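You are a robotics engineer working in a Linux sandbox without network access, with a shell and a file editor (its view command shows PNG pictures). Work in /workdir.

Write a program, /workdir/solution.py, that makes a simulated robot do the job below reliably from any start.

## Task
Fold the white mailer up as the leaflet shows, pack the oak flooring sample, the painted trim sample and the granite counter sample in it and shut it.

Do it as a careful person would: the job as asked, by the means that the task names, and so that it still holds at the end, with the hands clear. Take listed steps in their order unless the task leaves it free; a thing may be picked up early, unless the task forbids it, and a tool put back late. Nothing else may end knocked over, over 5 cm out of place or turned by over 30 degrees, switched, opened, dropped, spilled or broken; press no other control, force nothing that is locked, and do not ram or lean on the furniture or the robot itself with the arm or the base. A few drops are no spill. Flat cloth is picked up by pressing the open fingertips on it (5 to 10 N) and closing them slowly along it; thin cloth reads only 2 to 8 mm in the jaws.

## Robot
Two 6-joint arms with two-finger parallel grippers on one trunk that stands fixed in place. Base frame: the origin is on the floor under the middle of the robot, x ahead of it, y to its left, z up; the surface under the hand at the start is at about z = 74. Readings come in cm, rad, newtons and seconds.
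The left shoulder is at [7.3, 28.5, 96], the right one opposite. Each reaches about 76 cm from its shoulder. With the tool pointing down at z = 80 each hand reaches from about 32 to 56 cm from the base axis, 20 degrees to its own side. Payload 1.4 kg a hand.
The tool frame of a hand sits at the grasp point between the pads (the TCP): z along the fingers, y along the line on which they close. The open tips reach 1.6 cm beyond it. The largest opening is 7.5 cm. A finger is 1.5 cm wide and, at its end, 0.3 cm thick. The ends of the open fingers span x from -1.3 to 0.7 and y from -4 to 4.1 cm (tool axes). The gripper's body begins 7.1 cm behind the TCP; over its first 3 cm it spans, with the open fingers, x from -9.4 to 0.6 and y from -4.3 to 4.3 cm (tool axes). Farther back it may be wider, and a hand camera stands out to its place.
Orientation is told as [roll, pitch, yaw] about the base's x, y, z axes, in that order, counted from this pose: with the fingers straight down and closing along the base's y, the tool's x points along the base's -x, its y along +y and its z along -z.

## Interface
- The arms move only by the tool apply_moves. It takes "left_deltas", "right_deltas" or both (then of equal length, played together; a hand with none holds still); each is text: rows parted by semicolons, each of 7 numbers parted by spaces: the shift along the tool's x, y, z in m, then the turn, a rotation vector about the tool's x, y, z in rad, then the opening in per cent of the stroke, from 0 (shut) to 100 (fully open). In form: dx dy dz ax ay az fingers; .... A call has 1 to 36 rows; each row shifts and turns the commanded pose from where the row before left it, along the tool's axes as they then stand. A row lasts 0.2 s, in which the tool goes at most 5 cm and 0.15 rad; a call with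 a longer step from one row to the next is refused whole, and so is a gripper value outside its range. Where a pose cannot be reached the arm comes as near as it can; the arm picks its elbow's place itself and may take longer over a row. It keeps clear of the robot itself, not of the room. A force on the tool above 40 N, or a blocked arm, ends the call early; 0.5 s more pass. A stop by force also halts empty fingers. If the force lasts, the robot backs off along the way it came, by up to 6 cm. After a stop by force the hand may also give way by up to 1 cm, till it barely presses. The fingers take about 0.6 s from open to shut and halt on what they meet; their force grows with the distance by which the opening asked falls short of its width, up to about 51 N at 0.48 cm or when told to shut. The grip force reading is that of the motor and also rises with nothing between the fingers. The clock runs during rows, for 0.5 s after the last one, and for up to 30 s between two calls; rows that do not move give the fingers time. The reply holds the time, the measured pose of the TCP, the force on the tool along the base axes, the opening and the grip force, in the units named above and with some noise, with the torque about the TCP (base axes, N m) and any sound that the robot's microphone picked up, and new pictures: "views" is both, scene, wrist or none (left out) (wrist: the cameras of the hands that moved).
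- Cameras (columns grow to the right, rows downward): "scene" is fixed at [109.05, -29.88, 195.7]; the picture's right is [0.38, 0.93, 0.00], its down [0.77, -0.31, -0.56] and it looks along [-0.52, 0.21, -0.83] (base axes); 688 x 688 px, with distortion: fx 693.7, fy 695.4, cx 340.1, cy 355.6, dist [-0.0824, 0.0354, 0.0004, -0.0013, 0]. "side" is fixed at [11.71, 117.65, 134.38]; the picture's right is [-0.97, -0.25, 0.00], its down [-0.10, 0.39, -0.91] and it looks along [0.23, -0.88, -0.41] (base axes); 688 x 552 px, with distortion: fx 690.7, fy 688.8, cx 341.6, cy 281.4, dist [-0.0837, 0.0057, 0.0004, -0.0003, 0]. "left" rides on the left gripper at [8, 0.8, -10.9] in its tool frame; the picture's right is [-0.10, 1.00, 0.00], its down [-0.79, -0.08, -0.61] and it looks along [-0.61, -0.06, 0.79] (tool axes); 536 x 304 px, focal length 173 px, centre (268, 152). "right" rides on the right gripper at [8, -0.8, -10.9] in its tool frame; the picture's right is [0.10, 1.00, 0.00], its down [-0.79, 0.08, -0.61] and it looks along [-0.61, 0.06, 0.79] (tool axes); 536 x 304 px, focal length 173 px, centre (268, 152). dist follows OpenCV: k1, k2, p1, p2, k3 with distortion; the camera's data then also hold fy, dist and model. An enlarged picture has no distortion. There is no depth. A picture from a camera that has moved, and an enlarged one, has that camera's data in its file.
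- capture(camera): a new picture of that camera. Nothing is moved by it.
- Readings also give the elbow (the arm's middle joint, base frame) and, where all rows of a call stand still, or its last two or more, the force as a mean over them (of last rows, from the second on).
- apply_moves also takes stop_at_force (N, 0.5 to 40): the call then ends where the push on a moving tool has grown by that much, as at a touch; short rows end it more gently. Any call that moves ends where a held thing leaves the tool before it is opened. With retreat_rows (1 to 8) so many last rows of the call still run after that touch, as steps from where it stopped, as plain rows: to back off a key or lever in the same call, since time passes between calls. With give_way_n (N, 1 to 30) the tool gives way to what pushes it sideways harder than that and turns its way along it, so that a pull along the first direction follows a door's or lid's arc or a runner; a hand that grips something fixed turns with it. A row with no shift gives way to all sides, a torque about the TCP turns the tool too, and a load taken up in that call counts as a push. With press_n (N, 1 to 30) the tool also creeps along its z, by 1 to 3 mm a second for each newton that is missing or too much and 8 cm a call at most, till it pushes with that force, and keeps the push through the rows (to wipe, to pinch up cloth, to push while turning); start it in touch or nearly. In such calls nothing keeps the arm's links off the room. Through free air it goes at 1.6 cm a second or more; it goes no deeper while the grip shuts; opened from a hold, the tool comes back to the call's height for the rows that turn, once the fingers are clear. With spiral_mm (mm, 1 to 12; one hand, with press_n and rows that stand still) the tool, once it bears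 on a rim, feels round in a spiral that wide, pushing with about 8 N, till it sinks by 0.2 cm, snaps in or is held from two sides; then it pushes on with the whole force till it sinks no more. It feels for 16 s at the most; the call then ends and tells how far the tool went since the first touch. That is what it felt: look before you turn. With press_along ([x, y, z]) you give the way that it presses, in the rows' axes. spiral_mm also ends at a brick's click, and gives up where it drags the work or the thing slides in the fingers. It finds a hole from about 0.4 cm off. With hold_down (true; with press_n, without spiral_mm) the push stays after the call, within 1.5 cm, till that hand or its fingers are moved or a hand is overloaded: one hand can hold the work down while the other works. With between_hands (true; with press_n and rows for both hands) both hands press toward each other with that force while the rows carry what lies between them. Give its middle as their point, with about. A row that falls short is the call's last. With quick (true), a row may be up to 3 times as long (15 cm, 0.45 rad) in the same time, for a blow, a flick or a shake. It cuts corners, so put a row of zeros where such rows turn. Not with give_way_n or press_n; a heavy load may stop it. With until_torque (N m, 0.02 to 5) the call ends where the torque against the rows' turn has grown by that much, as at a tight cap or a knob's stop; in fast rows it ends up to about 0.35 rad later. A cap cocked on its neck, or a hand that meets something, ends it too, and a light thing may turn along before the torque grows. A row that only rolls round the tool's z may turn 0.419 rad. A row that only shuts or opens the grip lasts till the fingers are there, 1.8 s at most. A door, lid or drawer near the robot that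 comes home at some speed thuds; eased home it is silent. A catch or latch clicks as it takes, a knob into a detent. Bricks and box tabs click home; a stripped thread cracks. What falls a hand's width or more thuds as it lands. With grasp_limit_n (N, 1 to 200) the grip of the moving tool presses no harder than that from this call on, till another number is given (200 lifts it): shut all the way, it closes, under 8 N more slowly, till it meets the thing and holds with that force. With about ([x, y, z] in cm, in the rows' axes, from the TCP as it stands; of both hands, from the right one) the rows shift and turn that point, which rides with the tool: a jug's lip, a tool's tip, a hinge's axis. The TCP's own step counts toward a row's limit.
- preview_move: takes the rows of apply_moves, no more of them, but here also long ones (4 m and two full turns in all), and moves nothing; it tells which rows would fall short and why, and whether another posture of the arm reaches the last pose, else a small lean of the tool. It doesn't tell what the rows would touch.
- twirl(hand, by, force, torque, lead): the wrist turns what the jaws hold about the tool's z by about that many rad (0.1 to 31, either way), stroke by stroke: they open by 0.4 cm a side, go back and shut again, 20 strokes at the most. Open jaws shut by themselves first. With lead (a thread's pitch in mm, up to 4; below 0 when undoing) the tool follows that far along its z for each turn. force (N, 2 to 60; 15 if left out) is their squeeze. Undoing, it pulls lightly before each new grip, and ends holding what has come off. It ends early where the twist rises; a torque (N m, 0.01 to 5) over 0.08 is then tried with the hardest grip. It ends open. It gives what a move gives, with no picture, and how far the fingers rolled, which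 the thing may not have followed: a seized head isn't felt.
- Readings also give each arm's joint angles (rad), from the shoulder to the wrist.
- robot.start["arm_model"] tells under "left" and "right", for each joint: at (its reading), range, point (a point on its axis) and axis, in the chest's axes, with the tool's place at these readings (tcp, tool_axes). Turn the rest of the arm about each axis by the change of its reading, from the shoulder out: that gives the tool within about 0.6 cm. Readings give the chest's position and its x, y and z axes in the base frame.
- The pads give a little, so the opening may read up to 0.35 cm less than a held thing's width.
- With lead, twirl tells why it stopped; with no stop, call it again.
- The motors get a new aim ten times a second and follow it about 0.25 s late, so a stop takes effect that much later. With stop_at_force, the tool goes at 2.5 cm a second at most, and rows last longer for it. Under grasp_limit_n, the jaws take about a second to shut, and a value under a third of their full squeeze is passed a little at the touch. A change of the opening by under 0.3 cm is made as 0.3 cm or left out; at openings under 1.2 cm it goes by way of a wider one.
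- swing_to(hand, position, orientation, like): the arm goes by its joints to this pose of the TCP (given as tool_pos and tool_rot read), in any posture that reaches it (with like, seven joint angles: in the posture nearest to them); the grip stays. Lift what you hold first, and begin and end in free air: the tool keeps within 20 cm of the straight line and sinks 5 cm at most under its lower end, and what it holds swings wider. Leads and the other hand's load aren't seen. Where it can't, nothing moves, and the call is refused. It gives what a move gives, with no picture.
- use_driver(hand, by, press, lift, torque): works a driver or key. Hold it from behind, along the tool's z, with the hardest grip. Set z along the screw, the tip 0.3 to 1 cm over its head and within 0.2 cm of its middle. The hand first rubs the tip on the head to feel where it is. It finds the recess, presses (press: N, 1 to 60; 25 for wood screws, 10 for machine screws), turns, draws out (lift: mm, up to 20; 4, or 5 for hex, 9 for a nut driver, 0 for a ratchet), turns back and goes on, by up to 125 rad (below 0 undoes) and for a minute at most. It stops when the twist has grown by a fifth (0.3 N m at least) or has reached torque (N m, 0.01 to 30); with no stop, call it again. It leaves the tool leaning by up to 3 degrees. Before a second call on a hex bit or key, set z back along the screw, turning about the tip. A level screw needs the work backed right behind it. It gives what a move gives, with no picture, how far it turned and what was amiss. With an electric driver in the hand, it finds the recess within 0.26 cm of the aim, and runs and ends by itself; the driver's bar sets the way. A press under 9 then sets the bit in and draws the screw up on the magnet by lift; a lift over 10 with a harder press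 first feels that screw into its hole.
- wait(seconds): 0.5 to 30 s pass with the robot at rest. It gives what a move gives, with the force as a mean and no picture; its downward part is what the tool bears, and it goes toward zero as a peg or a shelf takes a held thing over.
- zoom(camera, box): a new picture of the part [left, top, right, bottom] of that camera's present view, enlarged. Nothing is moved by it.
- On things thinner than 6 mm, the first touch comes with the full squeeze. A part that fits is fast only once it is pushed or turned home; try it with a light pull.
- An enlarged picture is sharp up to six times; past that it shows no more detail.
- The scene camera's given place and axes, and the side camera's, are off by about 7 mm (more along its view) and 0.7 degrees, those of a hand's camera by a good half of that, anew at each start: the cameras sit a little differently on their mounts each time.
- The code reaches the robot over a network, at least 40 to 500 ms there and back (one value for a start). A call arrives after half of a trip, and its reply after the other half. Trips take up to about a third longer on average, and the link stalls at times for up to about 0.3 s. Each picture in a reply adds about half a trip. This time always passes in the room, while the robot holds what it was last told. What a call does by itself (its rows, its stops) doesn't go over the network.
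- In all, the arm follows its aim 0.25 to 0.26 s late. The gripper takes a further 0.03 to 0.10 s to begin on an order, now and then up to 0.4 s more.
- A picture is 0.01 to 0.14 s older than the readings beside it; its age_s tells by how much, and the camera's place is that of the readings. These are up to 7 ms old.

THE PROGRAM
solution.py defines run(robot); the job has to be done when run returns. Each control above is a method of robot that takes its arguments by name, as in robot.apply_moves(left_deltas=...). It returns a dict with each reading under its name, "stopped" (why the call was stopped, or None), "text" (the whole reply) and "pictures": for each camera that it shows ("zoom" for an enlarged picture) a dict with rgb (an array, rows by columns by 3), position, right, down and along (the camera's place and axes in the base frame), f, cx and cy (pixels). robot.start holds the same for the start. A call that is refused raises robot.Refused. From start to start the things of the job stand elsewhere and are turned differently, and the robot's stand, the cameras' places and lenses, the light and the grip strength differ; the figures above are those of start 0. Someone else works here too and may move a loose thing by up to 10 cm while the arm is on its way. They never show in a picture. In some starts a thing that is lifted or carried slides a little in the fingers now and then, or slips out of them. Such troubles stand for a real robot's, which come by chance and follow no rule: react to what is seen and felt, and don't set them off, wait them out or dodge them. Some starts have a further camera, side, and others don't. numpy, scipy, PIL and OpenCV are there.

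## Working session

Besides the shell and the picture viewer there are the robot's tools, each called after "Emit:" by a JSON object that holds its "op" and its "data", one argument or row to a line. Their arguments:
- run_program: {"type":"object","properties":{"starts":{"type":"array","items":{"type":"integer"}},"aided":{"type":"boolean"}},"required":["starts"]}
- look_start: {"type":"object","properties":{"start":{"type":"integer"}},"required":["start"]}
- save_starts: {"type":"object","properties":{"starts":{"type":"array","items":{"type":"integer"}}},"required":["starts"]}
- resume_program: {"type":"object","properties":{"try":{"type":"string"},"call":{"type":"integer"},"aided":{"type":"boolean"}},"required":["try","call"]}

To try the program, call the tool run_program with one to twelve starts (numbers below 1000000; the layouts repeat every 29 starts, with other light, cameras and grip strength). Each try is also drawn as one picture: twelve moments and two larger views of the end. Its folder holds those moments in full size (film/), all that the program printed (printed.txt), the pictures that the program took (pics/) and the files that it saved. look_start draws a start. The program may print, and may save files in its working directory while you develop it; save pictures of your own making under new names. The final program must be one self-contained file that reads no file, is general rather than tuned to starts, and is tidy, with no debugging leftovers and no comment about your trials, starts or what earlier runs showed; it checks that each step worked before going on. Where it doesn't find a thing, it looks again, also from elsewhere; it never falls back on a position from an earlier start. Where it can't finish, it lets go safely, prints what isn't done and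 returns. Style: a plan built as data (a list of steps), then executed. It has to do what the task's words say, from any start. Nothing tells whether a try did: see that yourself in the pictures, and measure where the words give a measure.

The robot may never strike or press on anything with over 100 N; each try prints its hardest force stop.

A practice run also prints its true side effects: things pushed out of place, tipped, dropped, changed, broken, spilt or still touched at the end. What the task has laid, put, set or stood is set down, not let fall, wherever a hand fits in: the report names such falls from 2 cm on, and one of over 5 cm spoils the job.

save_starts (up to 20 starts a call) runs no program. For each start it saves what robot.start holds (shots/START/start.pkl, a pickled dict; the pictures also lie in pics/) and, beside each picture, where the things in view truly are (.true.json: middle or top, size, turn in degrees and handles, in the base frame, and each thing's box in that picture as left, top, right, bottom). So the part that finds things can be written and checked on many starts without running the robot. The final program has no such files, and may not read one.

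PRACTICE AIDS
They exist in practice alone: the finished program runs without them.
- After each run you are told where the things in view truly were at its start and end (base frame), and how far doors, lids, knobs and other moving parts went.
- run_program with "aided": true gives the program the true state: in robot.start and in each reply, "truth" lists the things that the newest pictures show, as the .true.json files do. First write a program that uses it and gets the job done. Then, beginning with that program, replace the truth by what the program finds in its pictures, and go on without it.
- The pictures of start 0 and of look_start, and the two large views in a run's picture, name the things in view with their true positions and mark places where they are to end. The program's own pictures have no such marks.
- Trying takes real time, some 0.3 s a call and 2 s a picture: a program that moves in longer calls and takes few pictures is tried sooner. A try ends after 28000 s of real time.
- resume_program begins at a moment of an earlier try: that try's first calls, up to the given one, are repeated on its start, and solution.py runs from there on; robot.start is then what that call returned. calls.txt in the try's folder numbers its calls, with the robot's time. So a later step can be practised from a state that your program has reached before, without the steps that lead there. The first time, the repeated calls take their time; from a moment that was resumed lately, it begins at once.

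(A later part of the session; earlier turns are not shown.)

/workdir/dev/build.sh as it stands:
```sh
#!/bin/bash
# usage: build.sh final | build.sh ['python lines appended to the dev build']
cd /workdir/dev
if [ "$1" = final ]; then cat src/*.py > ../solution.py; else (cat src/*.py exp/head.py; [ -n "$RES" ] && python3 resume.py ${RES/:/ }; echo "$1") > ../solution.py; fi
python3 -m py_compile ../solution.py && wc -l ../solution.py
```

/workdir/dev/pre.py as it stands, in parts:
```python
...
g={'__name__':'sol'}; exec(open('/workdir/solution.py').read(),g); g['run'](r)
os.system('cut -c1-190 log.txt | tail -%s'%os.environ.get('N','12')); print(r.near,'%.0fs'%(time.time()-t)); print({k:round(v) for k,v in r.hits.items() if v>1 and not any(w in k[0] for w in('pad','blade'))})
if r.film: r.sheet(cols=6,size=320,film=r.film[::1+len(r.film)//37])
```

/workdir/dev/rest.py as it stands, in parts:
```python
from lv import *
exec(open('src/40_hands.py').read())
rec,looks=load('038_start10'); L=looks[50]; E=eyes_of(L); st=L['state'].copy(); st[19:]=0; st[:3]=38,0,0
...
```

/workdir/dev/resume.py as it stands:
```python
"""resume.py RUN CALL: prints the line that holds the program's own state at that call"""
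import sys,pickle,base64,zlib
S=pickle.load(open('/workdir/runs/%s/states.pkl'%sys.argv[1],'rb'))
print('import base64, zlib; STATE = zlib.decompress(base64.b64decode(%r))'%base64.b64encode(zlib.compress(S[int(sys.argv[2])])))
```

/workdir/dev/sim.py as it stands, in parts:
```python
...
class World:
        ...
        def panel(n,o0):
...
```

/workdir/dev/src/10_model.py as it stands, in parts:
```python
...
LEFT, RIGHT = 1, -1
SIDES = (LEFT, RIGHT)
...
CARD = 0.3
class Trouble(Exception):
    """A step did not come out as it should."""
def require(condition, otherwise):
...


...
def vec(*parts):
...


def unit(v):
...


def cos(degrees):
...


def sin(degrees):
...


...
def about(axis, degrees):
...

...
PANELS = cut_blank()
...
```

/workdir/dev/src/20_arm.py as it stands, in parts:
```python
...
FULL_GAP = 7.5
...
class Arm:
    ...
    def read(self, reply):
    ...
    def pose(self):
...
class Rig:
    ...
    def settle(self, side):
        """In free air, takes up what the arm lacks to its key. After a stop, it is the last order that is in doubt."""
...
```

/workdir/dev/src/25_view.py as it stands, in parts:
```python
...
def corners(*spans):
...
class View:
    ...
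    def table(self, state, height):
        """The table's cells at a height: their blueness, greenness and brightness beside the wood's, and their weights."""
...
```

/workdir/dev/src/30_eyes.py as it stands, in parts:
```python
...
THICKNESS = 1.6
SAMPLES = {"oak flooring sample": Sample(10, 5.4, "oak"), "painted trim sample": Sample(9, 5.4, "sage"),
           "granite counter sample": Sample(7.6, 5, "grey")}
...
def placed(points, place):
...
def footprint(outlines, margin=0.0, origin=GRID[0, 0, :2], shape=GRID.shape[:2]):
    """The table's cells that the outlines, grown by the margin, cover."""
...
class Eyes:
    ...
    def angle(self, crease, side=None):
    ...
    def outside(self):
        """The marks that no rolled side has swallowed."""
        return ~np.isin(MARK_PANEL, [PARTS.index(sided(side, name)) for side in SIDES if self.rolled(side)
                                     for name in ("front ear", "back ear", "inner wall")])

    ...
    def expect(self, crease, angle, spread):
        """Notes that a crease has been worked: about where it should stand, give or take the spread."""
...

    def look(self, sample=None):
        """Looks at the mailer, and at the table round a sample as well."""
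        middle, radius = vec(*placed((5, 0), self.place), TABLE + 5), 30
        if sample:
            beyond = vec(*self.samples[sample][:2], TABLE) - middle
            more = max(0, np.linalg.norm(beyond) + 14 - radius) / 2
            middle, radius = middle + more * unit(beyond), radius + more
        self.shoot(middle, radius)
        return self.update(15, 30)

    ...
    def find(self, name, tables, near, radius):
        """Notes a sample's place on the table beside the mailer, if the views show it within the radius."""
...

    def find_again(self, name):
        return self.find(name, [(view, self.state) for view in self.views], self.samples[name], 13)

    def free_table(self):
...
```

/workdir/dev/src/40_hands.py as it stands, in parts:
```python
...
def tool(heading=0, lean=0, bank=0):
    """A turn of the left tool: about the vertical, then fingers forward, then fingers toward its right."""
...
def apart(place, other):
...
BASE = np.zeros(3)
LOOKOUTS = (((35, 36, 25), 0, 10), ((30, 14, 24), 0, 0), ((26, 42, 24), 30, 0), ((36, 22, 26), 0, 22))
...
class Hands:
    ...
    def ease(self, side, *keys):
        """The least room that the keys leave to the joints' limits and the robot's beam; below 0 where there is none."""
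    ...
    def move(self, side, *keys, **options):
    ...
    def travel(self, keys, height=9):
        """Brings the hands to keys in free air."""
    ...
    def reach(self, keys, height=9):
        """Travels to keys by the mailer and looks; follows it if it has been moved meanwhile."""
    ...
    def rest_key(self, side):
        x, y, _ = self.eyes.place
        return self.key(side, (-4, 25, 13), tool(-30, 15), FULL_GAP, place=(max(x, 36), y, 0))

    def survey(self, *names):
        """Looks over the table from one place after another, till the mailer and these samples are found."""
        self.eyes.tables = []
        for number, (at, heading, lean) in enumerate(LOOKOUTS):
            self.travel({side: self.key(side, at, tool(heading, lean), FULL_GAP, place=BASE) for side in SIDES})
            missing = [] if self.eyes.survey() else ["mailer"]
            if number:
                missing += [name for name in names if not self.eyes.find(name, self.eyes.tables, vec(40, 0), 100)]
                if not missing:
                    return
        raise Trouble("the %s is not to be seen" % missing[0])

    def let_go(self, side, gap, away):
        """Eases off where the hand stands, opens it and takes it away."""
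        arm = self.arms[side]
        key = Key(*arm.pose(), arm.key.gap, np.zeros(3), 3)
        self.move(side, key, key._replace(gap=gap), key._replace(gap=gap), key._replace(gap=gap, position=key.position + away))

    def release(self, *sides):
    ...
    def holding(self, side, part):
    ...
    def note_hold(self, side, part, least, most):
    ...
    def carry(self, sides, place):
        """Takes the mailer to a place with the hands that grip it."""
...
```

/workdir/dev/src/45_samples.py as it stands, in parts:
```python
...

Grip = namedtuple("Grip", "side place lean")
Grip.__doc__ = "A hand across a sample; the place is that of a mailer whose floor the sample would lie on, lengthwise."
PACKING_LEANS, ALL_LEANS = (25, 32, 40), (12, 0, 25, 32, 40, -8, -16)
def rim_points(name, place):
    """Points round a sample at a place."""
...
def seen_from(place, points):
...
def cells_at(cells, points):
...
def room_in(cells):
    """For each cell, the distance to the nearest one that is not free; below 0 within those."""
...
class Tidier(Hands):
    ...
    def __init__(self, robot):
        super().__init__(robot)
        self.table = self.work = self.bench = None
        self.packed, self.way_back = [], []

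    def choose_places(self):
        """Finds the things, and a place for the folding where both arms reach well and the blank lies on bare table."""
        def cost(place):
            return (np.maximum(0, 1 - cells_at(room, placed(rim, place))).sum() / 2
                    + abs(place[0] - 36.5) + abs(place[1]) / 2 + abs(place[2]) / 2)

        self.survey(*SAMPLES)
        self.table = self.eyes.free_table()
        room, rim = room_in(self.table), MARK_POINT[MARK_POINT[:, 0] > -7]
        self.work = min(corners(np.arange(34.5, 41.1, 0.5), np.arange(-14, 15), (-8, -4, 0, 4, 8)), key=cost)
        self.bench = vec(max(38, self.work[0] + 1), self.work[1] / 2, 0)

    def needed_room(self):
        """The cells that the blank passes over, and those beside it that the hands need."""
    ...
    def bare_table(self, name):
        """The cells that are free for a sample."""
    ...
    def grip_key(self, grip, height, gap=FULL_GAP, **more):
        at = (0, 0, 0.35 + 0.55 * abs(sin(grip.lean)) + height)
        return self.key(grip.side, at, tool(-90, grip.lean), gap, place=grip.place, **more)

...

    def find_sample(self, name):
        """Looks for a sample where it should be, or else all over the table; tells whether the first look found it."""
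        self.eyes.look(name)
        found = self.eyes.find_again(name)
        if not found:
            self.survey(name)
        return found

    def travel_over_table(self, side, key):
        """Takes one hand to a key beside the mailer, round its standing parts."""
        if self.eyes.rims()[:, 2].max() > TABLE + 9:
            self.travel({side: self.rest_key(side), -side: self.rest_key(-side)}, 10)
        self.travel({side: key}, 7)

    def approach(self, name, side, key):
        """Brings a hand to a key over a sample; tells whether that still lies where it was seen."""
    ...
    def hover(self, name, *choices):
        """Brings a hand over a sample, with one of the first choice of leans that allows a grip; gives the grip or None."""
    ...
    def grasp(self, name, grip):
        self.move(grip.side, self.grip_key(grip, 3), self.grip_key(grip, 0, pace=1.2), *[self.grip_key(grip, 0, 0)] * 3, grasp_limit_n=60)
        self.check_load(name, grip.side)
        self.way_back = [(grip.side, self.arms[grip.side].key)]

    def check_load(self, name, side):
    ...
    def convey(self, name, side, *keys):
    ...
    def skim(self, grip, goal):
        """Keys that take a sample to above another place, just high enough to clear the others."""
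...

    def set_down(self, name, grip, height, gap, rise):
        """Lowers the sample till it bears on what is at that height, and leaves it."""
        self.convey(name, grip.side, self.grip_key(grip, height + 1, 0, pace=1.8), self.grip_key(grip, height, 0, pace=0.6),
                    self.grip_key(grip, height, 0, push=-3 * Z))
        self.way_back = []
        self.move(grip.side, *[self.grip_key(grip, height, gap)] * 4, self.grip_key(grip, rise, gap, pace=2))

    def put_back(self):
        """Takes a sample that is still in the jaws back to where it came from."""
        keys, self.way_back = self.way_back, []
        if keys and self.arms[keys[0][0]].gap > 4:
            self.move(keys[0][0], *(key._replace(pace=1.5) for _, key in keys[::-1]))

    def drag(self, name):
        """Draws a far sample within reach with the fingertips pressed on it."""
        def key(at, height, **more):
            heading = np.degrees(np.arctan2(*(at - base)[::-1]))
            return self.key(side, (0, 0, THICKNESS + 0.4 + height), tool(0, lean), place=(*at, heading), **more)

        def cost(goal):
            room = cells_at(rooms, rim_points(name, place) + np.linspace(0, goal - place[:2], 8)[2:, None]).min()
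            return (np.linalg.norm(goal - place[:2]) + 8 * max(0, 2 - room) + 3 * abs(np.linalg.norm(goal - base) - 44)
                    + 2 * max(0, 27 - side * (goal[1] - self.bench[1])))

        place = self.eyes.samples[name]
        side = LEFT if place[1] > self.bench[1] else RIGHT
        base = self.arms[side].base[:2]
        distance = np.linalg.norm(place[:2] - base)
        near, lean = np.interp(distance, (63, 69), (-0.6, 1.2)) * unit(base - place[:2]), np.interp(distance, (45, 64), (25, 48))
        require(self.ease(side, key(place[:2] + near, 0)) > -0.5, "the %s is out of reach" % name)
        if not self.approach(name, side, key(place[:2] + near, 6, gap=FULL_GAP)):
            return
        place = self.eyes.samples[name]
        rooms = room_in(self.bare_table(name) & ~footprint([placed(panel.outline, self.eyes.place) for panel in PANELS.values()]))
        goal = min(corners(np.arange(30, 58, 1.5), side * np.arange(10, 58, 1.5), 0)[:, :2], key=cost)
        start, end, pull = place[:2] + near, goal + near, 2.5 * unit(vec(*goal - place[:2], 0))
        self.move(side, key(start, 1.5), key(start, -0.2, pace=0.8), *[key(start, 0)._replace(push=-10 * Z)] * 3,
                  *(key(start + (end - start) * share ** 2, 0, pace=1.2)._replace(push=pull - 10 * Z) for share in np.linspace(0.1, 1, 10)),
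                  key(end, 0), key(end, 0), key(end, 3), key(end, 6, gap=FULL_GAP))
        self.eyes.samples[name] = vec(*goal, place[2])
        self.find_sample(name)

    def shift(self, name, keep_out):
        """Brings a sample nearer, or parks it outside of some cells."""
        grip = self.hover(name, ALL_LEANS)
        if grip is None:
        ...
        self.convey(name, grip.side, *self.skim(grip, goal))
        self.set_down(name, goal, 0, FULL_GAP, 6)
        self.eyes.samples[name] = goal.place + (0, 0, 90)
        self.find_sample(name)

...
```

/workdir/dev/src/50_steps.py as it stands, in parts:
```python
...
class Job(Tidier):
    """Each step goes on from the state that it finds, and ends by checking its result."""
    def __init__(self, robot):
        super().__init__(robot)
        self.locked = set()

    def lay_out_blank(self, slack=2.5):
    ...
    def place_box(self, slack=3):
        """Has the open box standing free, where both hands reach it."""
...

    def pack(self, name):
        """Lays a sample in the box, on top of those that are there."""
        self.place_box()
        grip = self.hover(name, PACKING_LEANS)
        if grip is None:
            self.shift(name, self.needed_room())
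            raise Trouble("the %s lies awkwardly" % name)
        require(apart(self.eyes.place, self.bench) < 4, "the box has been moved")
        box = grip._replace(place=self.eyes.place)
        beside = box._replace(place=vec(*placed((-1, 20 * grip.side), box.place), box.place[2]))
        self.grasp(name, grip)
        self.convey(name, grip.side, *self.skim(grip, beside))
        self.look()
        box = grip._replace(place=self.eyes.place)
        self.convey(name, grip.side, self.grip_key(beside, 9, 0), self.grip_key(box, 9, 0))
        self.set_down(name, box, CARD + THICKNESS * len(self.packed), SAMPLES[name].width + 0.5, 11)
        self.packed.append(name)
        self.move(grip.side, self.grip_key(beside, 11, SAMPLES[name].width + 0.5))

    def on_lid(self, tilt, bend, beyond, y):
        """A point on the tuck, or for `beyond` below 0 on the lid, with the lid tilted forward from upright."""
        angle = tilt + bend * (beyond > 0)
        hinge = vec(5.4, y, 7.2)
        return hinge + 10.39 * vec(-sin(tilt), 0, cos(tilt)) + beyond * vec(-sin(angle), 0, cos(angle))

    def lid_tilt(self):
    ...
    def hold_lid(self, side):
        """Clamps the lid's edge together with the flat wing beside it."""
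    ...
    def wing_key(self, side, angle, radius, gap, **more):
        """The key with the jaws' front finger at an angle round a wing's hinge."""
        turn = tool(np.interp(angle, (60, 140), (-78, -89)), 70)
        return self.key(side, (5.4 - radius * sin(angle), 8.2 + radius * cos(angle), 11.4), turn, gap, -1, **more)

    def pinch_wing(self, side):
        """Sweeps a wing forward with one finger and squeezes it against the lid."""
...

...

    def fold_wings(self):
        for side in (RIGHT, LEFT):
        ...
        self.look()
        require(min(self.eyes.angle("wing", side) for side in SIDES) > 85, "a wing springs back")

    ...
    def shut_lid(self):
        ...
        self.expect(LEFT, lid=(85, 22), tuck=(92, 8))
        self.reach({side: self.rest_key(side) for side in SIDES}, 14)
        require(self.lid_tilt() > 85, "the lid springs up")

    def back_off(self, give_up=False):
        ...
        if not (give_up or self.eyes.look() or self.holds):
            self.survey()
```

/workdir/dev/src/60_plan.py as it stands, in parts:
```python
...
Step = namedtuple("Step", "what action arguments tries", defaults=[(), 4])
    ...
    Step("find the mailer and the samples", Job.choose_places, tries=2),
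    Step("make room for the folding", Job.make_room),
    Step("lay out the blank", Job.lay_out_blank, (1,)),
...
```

```bash
cd /workdir/dev; python3 - <<'E'
p='src/30_eyes.py'; s=open(p).read()
s=s.replace('''for name in ("front ear", "back ear", "inner wall")])''','''for name in ("floor", "front ear", "back ear", "inner wall")])''')
s=s.replace('''    def find_again(self, name):
        return self.find(name, [(view, self.state) for view in self.views], self.samples[name], 13)
''','''    def find_again(self, name, radius):
        return self.find(name, [(view, self.state) for view in self.views], self.samples[name], radius)
''')
s=s.replace('''    def look(self, sample=None):
        """Looks at the mailer, and at the table round a sample as well."""''','''    def look(self, sample=None, around=13):
        """Looks at the mailer, and at the table round a sample as well."""''')
s=s.replace("np.linalg.norm(beyond) + 14 - radius","np.linalg.norm(beyond) + around + 1 - radius")
open(p,'w').write(s)

p='src/40_hands.py'; s=open(p).read()
s=s.replace("return self.key(side, (-4, 25, 13), tool(-30, 15), FULL_GAP, place=(max(x, 36), y, 0))","return self.key(side, (-11, 37, 16), tool(-10, 10), FULL_GAP, place=(max(x, 38), y, 0))")
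open(p,'w').write(s)

p='src/45_samples.py'; s=open(p).read()
s=s.replace('''Grip = namedtuple("Grip", "side place lean")
Grip.__doc__ = "A hand across a sample; the place is that of a mailer whose floor the sample would lie on, lengthwise."''','''Grip = namedtuple("Grip", "side place lean bank", defaults=[0])
Grip.__doc__ = """A hand across a sample; the place is that of a mailer whose floor the sample would lie on, lengthwise.

The hand leans along the sample, and banks away from the lid.
"""''')
s=s.replace('''        at = (0, 0, 0.35 + 0.55 * abs(sin(grip.lean)) + height)
        return self.key(grip.side, at, tool(-90, grip.lean), gap, place=grip.place, **more)''','''        at = (grip.bank / 10, 0, 0.35 + 0.55 * abs(sin(grip.lean)) + 2.7 * sin(grip.bank) + height)
        return self.key(grip.side, at, about(Y, -grip.bank) @ tool(-90, grip.lean), gap, place=grip.place, **more)''')
s=s.replace('''    def find_sample(self, name):
        """Looks for a sample where it should be, or else all over the table; tells whether the first look found it."""
        self.eyes.look(name)
        found = self.eyes.find_again(name)''','''    def find_sample(self, name, around=13):
        """Looks for a sample where it should be, or else all over the table; tells whether the first look found it."""
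        self.eyes.look(name, around)
        found = self.eyes.find_again(name, around)''')
old=s[s.index("    def set_down("):s.index("    def put_back(")]
new='''    def set_down(self, name, grip, height, gap):
        """Lowers the sample till it bears on what is at that height, and opens the jaws."""
        low = self.grip_key(grip, height, 0, pace=0.6)
        self.convey(name, grip.side, self.grip_key(grip, height + 1, 0, pace=1.8))
        for force in (3, 6):
            self.convey(name, grip.side, low, low._replace(push=-force * Z))
            rest = (self.arms[grip.side].pose()[0] - low.position)[2]
            if rest < 0.5:
                break
        require(height + rest < 4.8, "the %s does not go down" % name)
        self.way_back = []
        self.move(grip.side, *[self.grip_key(grip, height + max(0, rest), gap)] * 4)

'''
s=s.replace(old,new)
s=s.replace('''        self.set_down(name, goal, 0, FULL_GAP, 6)
''','''        self.set_down(name, goal, 0, FULL_GAP)
        self.move(grip.side, self.grip_key(goal, 6, pace=2))
''')
old=s[s.index("    def drag("):s.index("    def shift(")]
new='''    def drag(self, name):
        """Draws a far sample within reach with the fingertips pressed on it, a little beyond its middle."""
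        def key(at, height, force=(0, 0, 0), **more):
            heading = np.degrees(np.arctan2(*(at - base)[::-1]))
            return self.key(side, (0.9, 0, THICKNESS + 0.4 + height), turn, place=(*at, heading), **more)._replace(push=vec(*force))

        def cost(goal):
            room = cells_at(rooms, rim_points(name, place) + np.linspace(0, goal - place[:2], 8)[2:, None]).min()
            return (np.linalg.norm(goal - place[:2]) + 8 * max(0, 2 - room) + 3 * abs(np.linalg.norm(goal - base) - 44)
                    + 2 * max(0, 27 - side * (goal[1] - self.bench[1])))

        place = self.eyes.samples[name]
        side = LEFT if place[1] > self.bench[1] else RIGHT
        base = self.arms[side].base[:2]
        distance = np.linalg.norm(place[:2] - base)
        turn = tool(0, 52) @ about(Z, 80) if distance > (67.5, 62)[self.attempt % 2] else tool(0, np.interp(distance, (45, 64), (25, 48)))
        require(self.ease(side, key(place[:2], 0)) > -0.5, "the %s is out of reach" % name)
        if not self.approach(name, side, key(place[:2], 6, gap=FULL_GAP)):
            return
        place = self.eyes.samples[name]
        rooms = room_in(self.bare_table(name) & ~footprint([placed(panel.outline, self.eyes.place) for panel in PANELS.values()]))
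        start, goal = place[:2], min(corners(np.arange(30, 58, 1.5), side * np.arange(10, 58, 1.5), 0)[:, :2], key=cost)
        pull = 2.5 * unit(vec(*goal - start, 0))
        self.move(side, key(start, 1.5), key(start, -0.2, pace=0.8), *(key(start, 0, -force * Z) for force in (2, 4, 6, 8, 10)),
                  *(key(start + (goal - start) * share ** 2, 0, pull - 10 * Z, pace=1.2) for share in np.linspace(0.1, 1, 10)),
                  key(goal, 0), key(goal, 0), key(goal, 3), key(goal, 6, gap=FULL_GAP))
        self.eyes.samples[name] = vec(*(start + goal) / 2, place[2])
        self.find_sample(name, 5 + np.linalg.norm(goal - start) / 2)
        require(apart(self.eyes.samples[name], place) > 2, "the %s does not follow the finger" % name)

'''
s=s.replace(old,new)
open(p,'w').write(s)

p='src/50_steps.py'; s=open(p).read()
old=s[s.index("    def pack("):s.index("    def on_lid(")]
new='''    def pack(self, name):
        """Lays a sample in the box, on top of those that are there."""
        self.place_box()
        grip = self.hover(name, PACKING_LEANS)
        if grip is None:
            self.shift(name, self.needed_room())
            raise Trouble("the %s lies awkwardly" % name)
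        require(apart(self.eyes.place, self.bench) < 4, "the box has been moved")
        beside = grip._replace(place=vec(*placed((-1, 20 * grip.side), self.eyes.place), self.eyes.place[2]))
        self.grasp(name, grip)
        self.convey(name, grip.side, *self.skim(grip, beside))
        self.rig.settle(grip.side)
        self.look()
        require(apart(self.eyes.place, self.bench) < 4, "the box has been moved")
        above, inside = (grip._replace(place=self.eyes.place, bank=bank) for bank in (16, 8))
        beside, gap = beside._replace(bank=16), SAMPLES[name].width + 0.5
        self.convey(name, grip.side, self.grip_key(beside, 8.6, 0), self.grip_key(above, 8.6, 0), self.grip_key(above, 5, 0, pace=1.8))
        self.set_down(name, inside, CARD + THICKNESS * len(self.packed), gap)
        self.packed.append(name)
        self.move(grip.side, self.grip_key(inside, 4.5, gap, pace=2), self.grip_key(above, 6.5, gap, pace=2),
                  self.grip_key(above, 9, gap), self.grip_key(beside, 9, gap))

'''
s=s.replace(old,new)
s=s.replace('''8.2 + radius * cos(angle), 11.4), turn, gap, -1, **more)''','''8.2 + radius * cos(angle), height), turn, gap, -1, **more)''')
s=s.replace('''        turn = tool(np.interp(angle, (60, 140), (-78, -89)), 70)
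        return self.key(side, (5.4''','''        turn, height = tool(np.interp(angle, (60, 140), (-78, -89)), 70), np.interp(angle, (100, 150), (12.2, 11.4))
        return self.key(side, (5.4''')
old=s[s.index("    def pinch_wing("):s.index("    def fold_wings(")]
new='''    def sweep(self, side, key, goals, force):
        """Pushes a flap of the lid from angle to angle, harder while the finger lags; a hand that holds the lid pushes back."""
        def braced(key):
            return held._replace(push=-key.push * (1, 1, 0.5), lever=held.turn.T @ (key.position - held.position))

        held, least, most, stage = self.arms[-side].key, 0.75 * force, 1.7 * force, 0
        for _ in range(len(goals) + 4):
            keys = [key(angle, force) for angle in (goals[stage] - 10, goals[stage])]
            self.rig.move({side: keys, **({-side: list(map(braced, keys))} if -side in self.holds else {})})
            lag = (keys[-1].position - self.arms[side].pose()[0]) @ unit(keys[-1].push)
            force, stage = np.clip(force + 1.3 * lag, least, most), stage + (lag < 1)
            if stage == len(goals):
                break
        return {-side: [held]}

    def pinch_wing(self, side):
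        """Sweeps a wing forward with one finger and squeezes it against the lid."""
        def key(angle, force):
            radius, gap = np.interp(angle, (60, 130), (4.3, 3.5)), np.interp(angle, (10, 35, 60, 85, 110, 130), (0, 2, 5, 6, 6, 5))
            return self.wing_key(side, angle, radius, gap, push=force * vec(-cos(angle), -sin(angle), 0), pace=1.2)

        if self.holding(side, "wing"):
            return
        start = self.wing_key(side, -15, 10, 1)
        if np.linalg.norm(self.arms[side].key.position - start.position) > 3:
            self.reach({side: start}, 14)
        self.move(side, self.wing_key(side, -15, 8, 1), key(-20, 0), key(5, 0))
        eased = self.sweep(side, key, (35, 65, 95, 125), 2.5)
        self.rig.move({side: [self.wing_key(side, 160, 3, 2.4, pace=1), *[self.wing_key(side, 174, 3, 0)] * 6], **eased}, grasp_limit_n=40)
        self.note_hold(side, "wing", 0.4, 1.5)
        self.expect(side, wing=(172, 3), lid=(0, 4))

    def fold_tuck(self):
        """Sweeps the tuck forward and down with one finger and squeezes it against the lid, which the right hand holds."""
        def key(bend, radius, force=0, gap=None, aside=0, pace=1.4):
            turn = tool(np.interp(bend, (70, 130), (-80, -89)), 70)
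            gap = np.interp(bend, (20, 80), (2, 6.6)) if gap is None else gap
            return self.key(LEFT, self.on_lid(0, bend, radius, aside + np.interp(bend, (100, 150), (3.6, 5.2))), turn, gap, -1,
                            push=force * vec(-cos(bend), 0, -sin(bend)), pace=pace)

        if not self.holding(RIGHT, "wing"):
            self.place_box(6)
            if self.eyes.angle("wing", LEFT) < 45:
                self.hold_lid(LEFT)
            self.pinch_wing(RIGHT)
        self.release(LEFT)
        self.carry((RIGHT,), self.bench)
        behind = min(0, self.lid_tilt() * 3.4 + self.eyes.angle("tuck")) - 25
        self.reach({LEFT: key(behind, 5.2, aside=9, pace=3)}, 20)
        self.move(LEFT, key(behind, 5.2, pace=2), key(-5, 5.2))
        eased = self.sweep(LEFT, lambda bend, force: key(bend, np.interp(bend, (20, 100), (5, 3.7)), force), (25, 50, 75, 100, 125), 6)
        self.rig.move({LEFT: [key(145, 3.4, 3, 3.4, pace=0.8), key(165, 3, 1, 1.4, pace=0.8), *[key(174, 2.8, 0, 0)] * 20], **eased},
                      grasp_limit_n=30)
        self.move(LEFT, key(150, 3.4, 0, 3.5), key(120, 4.4, 0, 6), key(80, 5, 0, 6), key(80, 5, 0, 6, 11, 3), self.wing_key(LEFT, -15, 10, 1))
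        self.look(tuck=(80, 28))
        require(self.eyes.angle("tuck") > 76, "the tuck springs back")

'''
s=s.replace(old,new)
s=s.replace('require(self.lid_tilt() > 85, "the lid springs up")','require(self.lid_tilt() > 78, "the lid springs up")')
open(p,'w').write(s)
p='src/60_plan.py'; s=open(p).read()
s=s.replace('''Step("make room for the folding", Job.make_room),''','''Step("make room for the folding", Job.make_room, tries=6),''')
open(p,'w').write(s)
E
./build.sh 'TRIES=4'; (GAP=1 N=60 timeout 500 python3 pre.py 25 > /tmp/p25.txt 2>&1 &) ; GAP=1 N=45 timeout 500 python3 pre.py 0; cat /tmp/p25.txt | tail -3
```

```text
1831 ../solution.py
  L51 c271 t370 find_sample<approach q0.70 [38.3 -0.5  1.3] d [ 0. -0. -0.]
     find grani [ 28.  -41.5  27.5] d [-0.1 -0.1 -3.8]
  L52 c276 t376 pack q0.78 [38.3 -0.5  1.3] d [ 0.  -0.1 -0. ]
== fold the tuck call 281 t387
  L53 c285 t393 reach<hold_lid q0.84 [38.3 -0.4  1.2] d [ 0.  -0.  -0.1]
  L54 c289 t396 hold_lid<fold_tuck q0.86 [38.2 -1.   2.2] d [ 0.  -0.  -0.1]
  L55 c300 t410 carry<fold_tuck q0.80 [38.2  0.2 -1.5] d [ 0.  -0.1  0. ] rw=173(172)
  L56 c304 t412 reach<fold_tuck q0.77 [38.3  0.2 -1.5] d [ 0.  -0.1  0.1]
  L57 c316 t431 fold_tuck q0.84 [37.9  0.9 -5. ] d [ 0.  -0.1 -0.1] tuck=81(81) rwt=93(80)
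== fold the wings call 316 t431
  L58 c327 t446 fold_wings q0.80 [38.3  0.5 -4.3] d [ 0.  -0.1 -0.2] lw=88(98) rw=103(103)
== shut the lid call 327 t446
  L59 c331 t450 reach<lower_lid q0.79 [38.3  0.5 -4.2] d [ 0.1 -0.1 -0.1]
  L60 c336 t454 lower_lid<shut_lid q0.82 [37.9  0.3 -2.3] d [ 0.1 -0.2 -0.1] lid=33(34) tuck=113(112)
  L61 c340 t456 lower_lid<shut_lid q0.77 [37.2  0.3 -7.4] d [ 0.1 -0.2 -0. ] lid=56(58)
  L62 c344 t458 lower_lid<shut_lid q0.81 [ 36.3   0.2 -15.7] d [ 0.1 -0.2 -0.1] lid=65(68)
  L63 c350 t470 reach<shut_lid q0.81 [ 36.1   0.2 -18.2] d [ 0.2 -0.3 -0.1] tuck=104(103)
  TROUBLE the lid springs up @ shut_lid call 350 | l tip [-20.1  32.3  16.1] gap 7.50 F [5.  0.7 0.8] | r tip [ 2.9 37.9 15.9] gap 7.50 F [ 1.   0.7 -3.4]
  L64 c355 t474 back_off q0.89 [ 36.    0.2 -18.2] d [ 0.2 -0.3 -0.2]
== shut the lid attempt 1 call 355 t474
  L65 c359 t480 reach<lower_lid q0.76 [ 36.1   0.2 -18.2] d [ 0.3 -0.3 -0.1] rwt=100(80)
  L66 c364 t486 lower_lid<shut_lid q0.72 [ 37.   -0.4 -20.6] d [ 0.3 -0.3 -0.2] lid=43(58) tuck=95(82) rw=96(103)
  L67 c368 t488 lower_lid<shut_lid q0.69 [ 37.6  -0.7 -22.7] d [ 0.3 -0.3 -0.1] lid=49(69) tuck=120(87)
  L68 c372 t490 lower_lid<shut_lid q0.75 [ 38.   -1.1 -23.8] d [ 0.3 -0.3 -0. ] lid=75(78) tuck=121(78)
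  L69 c378 t501 reach<shut_lid q0.71 [ 38.   -1.  -23.8] d [ 0.3 -0.3 -0.2] lid=54(55) tuck=104(58) lwt=93(80) lw=94(98)
  TROUBLE the lid springs up @ shut_lid call 378 | l tip [-25.   29.4  15.9] gap 7.50 F [5.1 0.4 0.8] | r tip [ 4.8 38.2 15.9] gap 7.50 F [-4.2  2.7 -2. ]
  L70 c383 t506 back_off q0.67 [ 38.1  -1.1 -23.7] d [ 0.4 -0.3 -0.1] rw=90(103)
== shut the lid attempt 2 call 383 t506
  L71 c387 t512 reach<lower_lid q0.69 [ 38.1  -1.  -23.7] d [ 0.4 -0.3 -0.1]
  L72 c392 t516 lower_lid<shut_lid q0.69 [ 38.2  -3.6 -21.7] d [ 0.4 -0.2 -0.2] lid=41(55)
  L73 c396 t519 lower_lid<shut_lid q0.72 [ 37.7  -5.4 -18.3] d [ 0.3 -0.1 -0.1] lid=61(61) tuck=119(58)
  L74 c400 t521 lower_lid<shut_lid q0.76 [ 37.2  -7.  -17.1] d [ 0.3 -0.3  0. ] lid=71(72) rwt=107(80)
  L75 c406 t532 reach<shut_lid q0.88 [ 37.1 -10.    2.6] d [ 0.2 -0.1 -0.2] tuck=58(57) cpu 2.7
  L76 c410 t536 reach<shut_lid q0.90 [ 37.  -10.    2.7] d [ 0.2 -0.1 -0.1]
  TROUBLE the lid springs up @ shut_lid call 410 | l tip [-20.6  32.5  15.9] gap 7.50 F [ 5.5 -1.1  1.7] | r tip [ 1.1 38.3 16.1] gap 7.50 F [-6.   2.7 -2.1]
  L77 c415 t540 back_off q0.90 [37.  -9.9  2.7] d [ 0.2 -0.1 -0. ]
== shut the lid attempt 3 call 415 t540
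  L78 c419 t546 reach<lower_lid q0.84 [36.9 -9.9  2.7] d [ 0.1 -0.  -0.1]
  L79 c424 t551 lower_lid<shut_lid q0.71 [ 36.9 -10.1   2.7] d [ 0.1 -0.2 -0.1] lid=42(74) tuck=90(57)
  L80 c428 t553 lower_lid<shut_lid q0.77 [ 36.9 -10.1   2.8] d [ 0.1 -0.3 -0. ] lid=46(80) tuck=121(57)
  L81 c432 t556 lower_lid<shut_lid q0.67 [ 37.  -10.1   2.9] d [ 0.1 -0.2 -0. ] lid=86(88) tuck=122(47)
  L82 c438 t568 reach<shut_lid q0.89 [ 36.3 -10.7   6.4] d [ 0.1 -0.1 -0.2] fw=55(91) lid=77(77) tuck=55(55) cpu 3.9
  TROUBLE the lid springs up @ shut_lid call 438 | l tip [-5.2 38.3 16. ] gap 7.50 F [ 4.7 -1.6  0.8] | r tip [-13.3  35.2  15.9] gap 7.50 F [ 4.4 -2.7  1.9]
== let go call 438 t568
END t572 calls 440
Could not shut the lid: the lid springs up. Not done: shut the lid.
{'beam': (0.1, 'lpblade', 'beam', 534.5), 'hh': (4.2, 'lpbase', 'rnbase', 202.0)} 168s
{('lnbase', 'innerL'): 3, ('lrail', 'topL'): 52, ('rpweb', 'wingR'): 2, ('rrail', 'innerR'): 6, ('rrail', 'topR'): 52, ('lrail', 'wingL'): 5}
Could not shut the lid: the lid springs up. Not done: shut the lid.
{'hh': (4.0, 'lnbase', 'rpbase', 177.8), 'beam': (3.5, 'rw2', 'beam', 502.3)} 164s
{('lnbase', 'innerL'): 1, ('lrail', 'topL'): 54, ('lpbase', 'outerL'): 23, ('rpweb', 'wingR'): 7, ('rrail', 'topR'): 54, ('rnbase', 'outerR'): 14, ('lrail', 'wingL'): 61, ('lpbase', 'wingL'): 55, ('rpweb', 'tuck'): 9}
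```

```bash
cd /workdir/dev; python3 - <<'E'
p='src/45_samples.py'; s=open(p).read()
s=s.replace("0.35 + 0.55 * abs(sin(grip.lean))","0.25 + 0.55 * abs(sin(grip.lean))")
s=s.replace("self.packed, self.way_back = [], []","self.way_back = []")
open(p,'w').write(s)
p='src/40_hands.py'; s=open(p).read()
s=s.replace('''    def survey(self, *names):''','''    def rest(self, height):
        self.travel({side: self.rest_key(side) for side in SIDES}, height)

    def survey(self, *names):''')
open(p,'w').write(s)
p='src/45_samples.py'; s=open(p).read()
s=s.replace("self.travel({side: self.rest_key(side), -side: self.rest_key(-side)}, 10)","self.rest(10)")
open(p,'w').write(s)
p='src/50_steps.py'; s=open(p).read()
s=s.replace('''        self.locked = set()
''','''        self.locked, self.over_box = set(), set()
''')
old=s[s.index("    def pack("):s.index("    def on_lid(")]
new='''    def fell_in(self, name):
        """Whether a sample that has left the jaws over the box is nowhere on the table round it."""
        self.eyes.samples[name] = self.eyes.place
        self.rest(14)
        self.look()
        return not self.eyes.find_again(name, 25) or (np.abs(seen_from(self.eyes.place, self.eyes.samples[name][:2])) < (6, 9)).all()

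    def lay_in(self, name):
        grip = self.hover(name, PACKING_LEANS)
        if grip is None:
            self.shift(name, self.needed_room())
            raise Trouble("the %s lies awkwardly" % name)
        require(apart(self.eyes.place, self.bench) < 4, "the box has been moved")
        beside = grip._replace(place=vec(*placed((-1, 20 * grip.side), self.eyes.place), self.eyes.place[2]))
        self.grasp(name, grip)
        self.convey(name, grip.side, *self.skim(grip, beside))
        self.rig.settle(grip.side)
        self.look()
        require(apart(self.eyes.place, self.bench) < 4, "the box has been moved")
        above, inside = (grip._replace(place=self.eyes.place, bank=bank) for bank in (16, 8))
        beside, gap = beside._replace(bank=16), SAMPLES[name].width + 0.5
        self.convey(name, grip.side, self.grip_key(beside, 9, 0))
        self.over_box.add(name)
        self.convey(name, grip.side, self.grip_key(above, 9, 0), self.grip_key(above, 5, 0, pace=1.8))
        self.set_down(name, inside, CARD + THICKNESS * (len(SAMPLES) - len(self.eyes.samples)), gap)
        self.move(grip.side, self.grip_key(inside, 4.5, gap, pace=2), self.grip_key(above, 6.5, gap, pace=2),
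                  self.grip_key(above, 9, gap), self.grip_key(beside, 9, gap))

    def pack(self, name):
        """Lays a sample in the box, on top of those that are there."""
        self.place_box()
        if name not in self.over_box or not self.fell_in(name):
            self.over_box.discard(name)
            self.lay_in(name)
        del self.eyes.samples[name]

'''
s=s.replace(old,new)
s=s.replace('''        self.reach({side: self.rest_key(side) for side in SIDES}, 14)
        require(self.lid_tilt() > 78''','''        self.rest(14)
        self.look()
        require(self.lid_tilt() > 78''')
open(p,'w').write(s)
p='src/45_samples.py'; s=open(p).read()
s=s.replace('''        self.way_back = [(grip.side, self.arms[grip.side].key)]
''','''        self.way_back = [(grip.side, self.arms[grip.side].key)]
''')
open(p,'w').write(s)
E
grep -n "packed" src/*.py exp/head.py; sed -n '/def put_back/,/def drag/p' src/45_samples.py
```

```text
src/60_plan.py:47:    print("The mailer is folded, packed and shut.")
    def put_back(self):
        """Takes a sample that is still in the jaws back to where it came from."""
        keys, self.way_back = self.way_back, []
        if keys and self.arms[keys[0][0]].gap > 4:
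            self.move(keys[0][0], *(key._replace(pace=1.5) for _, key in keys[::-1]))

    def drag(self, name):
```

```bash
cd /workdir/dev; python3 - <<'E'
p='src/45_samples.py'; s=open(p).read()
s=s.replace("        self.way_back = []\n\n    def choose_places","        self.way_back, self.over_box = [], False\n\n    def choose_places")
s=s.replace('''for _, key in keys[::-1]))
''','''for _, key in keys[::-1]))
            self.over_box = False
''')
s=s.replace('''        if not found:
            self.survey(name)
''','''        if not found:
            self.locate(name)
''')
s=s.replace("self.survey(*SAMPLES)","self.locate(*SAMPLES)")
open(p,'w').write(s)
p='src/40_hands.py'; s=open(p).read()
old=s[s.index("    def survey(self"):s.index("    def let_go(")]
new='''    def survey(self, *names):
        """Looks over the table from one place after another for the mailer and these samples; gives those not found."""
        self.eyes.tables = []
        for number, (at, heading, lean) in enumerate(LOOKOUTS):
            self.travel({side: self.key(side, at, tool(heading, lean), FULL_GAP, place=BASE) for side in SIDES})
            missing = [] if self.eyes.survey() else ["mailer"]
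            if number:
                missing += [name for name in names if not self.eyes.find(name, self.eyes.tables, vec(40, 0), 100)]
                if not missing:
                    break
        return missing

    def locate(self, *names):
        missing = self.survey(*names)
        require(not missing, "no sight of the " + " and the ".join(missing))

'''
s=s.replace(old,new); open(p,'w').write(s)
p='src/50_steps.py'; s=open(p).read()
s=s.replace("self.survey(*SAMPLES)","self.locate(*SAMPLES)").replace("            self.survey()\n","            self.locate()\n")
s=s.replace("self.locked, self.over_box = set(), set()","self.locked = set()")
old=s[s.index("    def fell_in("):s.index("    def lay_in(")]
new='''    def lies_in_box(self, name):
        """Whether a sample that has left the jaws over the box is nowhere on the table."""
        return name in self.survey(name) or (np.abs(seen_from(self.eyes.place, self.eyes.samples[name][:2])) < (6, 9)).all()

'''
s=s.replace(old,new)
s=s.replace("        self.over_box.add(name)\n","        self.over_box = True\n")
s=s.replace('''        if name not in self.over_box or not self.fell_in(name):
            self.over_box.discard(name)
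            self.lay_in(name)
        del self.eyes.samples[name]
''','''        if not (self.over_box and self.lies_in_box(name)):
            self.over_box = False
            self.lay_in(name)
        self.over_box = False
        del self.eyes.samples[name]
''')
open(p,'w').write(s)
E
./build.sh 'TRIES=4;STOP="shut"'; (GAP=1 N=200 timeout 500 python3 pre.py 21 > /tmp/p21.txt 2>&1 &) ; GAP=1 N=200 timeout 500 python3 pre.py 12 > /tmp/p12.txt 2>&1; sleep 15; for s in 21 12; do grep -E "TROUBLE|LOST|NONE|Error|END|STOP|pack|beam|\{" /tmp/p$s.txt | cut -c1-200; done
```

```text
1852 ../solution.py
== pack the oak flooring sample call 214 t284
  L44 c225 t305 lay_in<pack q0.77 [38.2 -0.4  2.9] d [-0.1  0.1  0.2]
== pack the painted trim sample call 231 t317
  L46 c242 t338 lay_in<pack q0.80 [38.1 -0.5  3.1] d [-0.1  0.   0.2]
== pack the granite counter sample call 248 t349
  L48 c258 t363 lay_in<pack q0.77 [38.1 -0.5  3.1] d [-0.1  0.   0.3]
  TROUBLE a wing springs back @ fold_wings call 311 | l tip [ 4.1 16.7 12.1] gap 6.00 F [-1.6 -4.1 -2.4] | r tip [ 3.6 16.1 12.2] gap 6.00 F [ 0.1  3.2 -3.1]
STOP
END t468 calls 341
{'hh': (4.1, 'lpbase', 'rnweb', 176.2)} 132s
{('lnbase', 'innerL'): 3, ('lrail', 'topL'): 53, ('lpbase', 'outerL'): 26, ('rpbase', 'tuck'): 2, ('rpweb', 'wingR'): 5, ('rrail', 'innerR'): 6, ('rrail', 'topR'): 53, ('lrail', 'wingL'): 64, ('lpbase
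== pack the oak flooring sample call 239 t319
  L50 c249 t334 lay_in<pack q0.74 [38.5 -0.5  3. ] d [-0.1  0.1  0. ]
== pack the painted trim sample call 255 t346
  L52 c265 t362 lay_in<pack q0.78 [38.5 -0.6  3.2] d [-0.1  0.   0.1]
== pack the granite counter sample call 272 t374
  L54 c282 t392 lay_in<pack q0.77 [38.5 -0.5  3.2] d [-0.1  0.   0.1]
STOP
END t466 calls 337
{'hh': (4.3, 'lpbase', 'rrail', 174.4)} 137s
{('lnbase', 'innerL'): 2, ('lrail', 'topL'): 53, ('lpbase', 'outerL'): 24, ('rrail', 'topR'): 55, ('rnbase', 'outerR'): 14, ('lrail', 'wingL'): 65, ('lpbase', 'wingL'): 61, ('rpweb', 'tuck'): 23}
```

```bash
cd /workdir/dev; grep -n "hits" sim.py | cut -c1-260; grep -E "^==|fold_wings|fold_tuck|hold_lid" /tmp/p21.txt | tail -16 | cut -c1-170
```

```text
112:        s.org=np.zeros(n); s.sg=np.ones(n); s.set=np.zeros(n); s.emax=np.zeros(n); s.Mc=crease; s.locked=set(); s.sounds=[]; s.film=[]; s.every=0; s.hits={}; s.near={}; s.calls=0
222:            for k,v in s.touching().items(): s.hits[k]=max(s.hits.get(k,0),v)
== roll the right side over and lock it call 185 t246
== stand the box free call 209 t279
== pack the oak flooring sample call 214 t284
== pack the painted trim sample call 231 t317
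== pack the granite counter sample call 248 t349
== fold the tuck call 264 t374
  L49 c268 t380 reach<hold_lid q0.86 [38.2 -0.5  3. ] d [-0.1  0.   0.2]
  L50 c272 t383 hold_lid<fold_tuck q0.89 [38.1 -0.9  4.5] d [-0.1  0.   0.2]
  L51 c283 t397 carry<fold_tuck q0.75 [38.1  0.1 -1.2] d [-0.1  0.   0.3] rw=175(172)
  L52 c287 t400 reach<fold_tuck q0.77 [38.2  0.1 -1.2] d [-0.1 -0.   0.5] lid=6(5)
  L53 c300 t420 fold_tuck q0.82 [37.5  0.5 -0.8] d [-0.  -0.   0.4] tuck=81(82) rwt=94(80)
== fold the wings call 300 t420
  L54 c311 t435 fold_wings q0.80 [37.4  0.2 -0. ] d [ 0.  -0.1  0.1] lw=85(98) rw=104(103)
  TROUBLE a wing springs back @ fold_wings call 311 | l tip [ 4.1 16.7 12.1] gap 6.00 F [-1.6 -4.1 -2.4] | r tip [ 3.6 16.1 12.2] gap 6.00 F [ 0.1  3.2 -3.1]
== fold the wings attempt 1 call 316 t439
  L58 c341 t468 fold_wings q0.79 [38.   1.1 -2. ] d [ 0.1 -0.1  0.1] rw=103(103)
```

```bash
cd /workdir/dev; sed -i 's/for side in SIDES) > 85, "a wing springs back"/for side in SIDES) > 76, "a wing springs back"/' src/50_steps.py
sed -i 's/for k,v in s.touching().items(): s.hits\[k\]=max(s.hits.get(k,0),v)/for k,v in s.touching().items():\n                if v>s.hits.get(k,0): s.hits[k]=v; s.when[k]=round(s.t)/; s/s.hits={};/s.hits={}; s.when={};/' sim.py; sed -i "s/print({k:round(v) for/print({k:(round(v),r.when[k]) for/" pre.py; sed -n 215,226p sim.py | cut -c1-200; ./build.sh 'TRIES=4;STOP="shut"'; GAP=1 N=200 timeout 500 python3 pre.py 12 > /tmp/p12.txt 2>&1; tail -1 /tmp/p12.txt; grep -E "^==" /tmp/p12.txt | tail -10
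```

```text
                    s.aim[h]=q
                s.tick()
                if j%5==0:
                    for h in rows:
                        F=s.force(h)[:3]; u=a[h][1]@rows[h][i,:3]; u=u/(np.linalg.norm(u)+1e-9)
                        if np.linalg.norm(F)>46 or (stop_at_force and -(F-F0[h])@u>stop_at_force): stopped='force %s %.0f'%(h,np.linalg.norm(F))
                    if stopped: break
            for k,v in s.touching().items():
                if v>s.hits.get(k,0): s.hits[k]=v; s.when[k]=round(s.t)
            for k,g in (s.gap(tuple(rows)) if os.environ.get('GAP','1')=='1' else {}).items():
                if g[1] and g[0]<s.near.get(k,(99,))[0]: s.near[k]=(*g,round(s.d.time,1))
            if ex: break
1852 ../solution.py
{}
== find the mailer and the samples call 0 t0
== make room for the folding call 8 t7
```

```bash
cd /workdir/dev; sed -i 's/s.when\[k\]=round(s.t)/s.when[k]=round(s.d.time)/' sim.py; GAP=0 N=200 timeout 500 python3 pre.py 12 > /tmp/p12.txt 2>&1; tail -1 /tmp/p12.txt | tr ')' '\n' | tr -d '\n' | cut -c1-900; echo; grep -E "^==" /tmp/p12.txt | tail -10
```

```text
{('lnbase', 'innerL': (2, 259, ('lrail', 'topL': (53, 275, ('lpbase', 'outerL': (24, 276, ('rrail', 'topR': (55, 308, ('rnbase', 'outerR': (14, 308, ('lrail', 'wingL': (65, 412, ('lpbase', 'wingL': (61, 412, ('rpweb', 'tuck': (23, 436}

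== fold the left front ear in call 148 t208
== raise the back wall call 162 t225
== roll the left side over and lock it call 187 t254
== roll the right side over and lock it call 210 t281
== stand the box free call 234 t314
== pack the oak flooring sample call 239 t319
== pack the painted trim sample call 255 t346
== pack the granite counter sample call 272 t374
== fold the tuck call 289 t405
== fold the wings call 326 t451
```

```bash
cd /workdir/dev; ./build.sh 'TRIES=5'; cp -r src ../bak/src_040
```

```text
1852 ../solution.py
```

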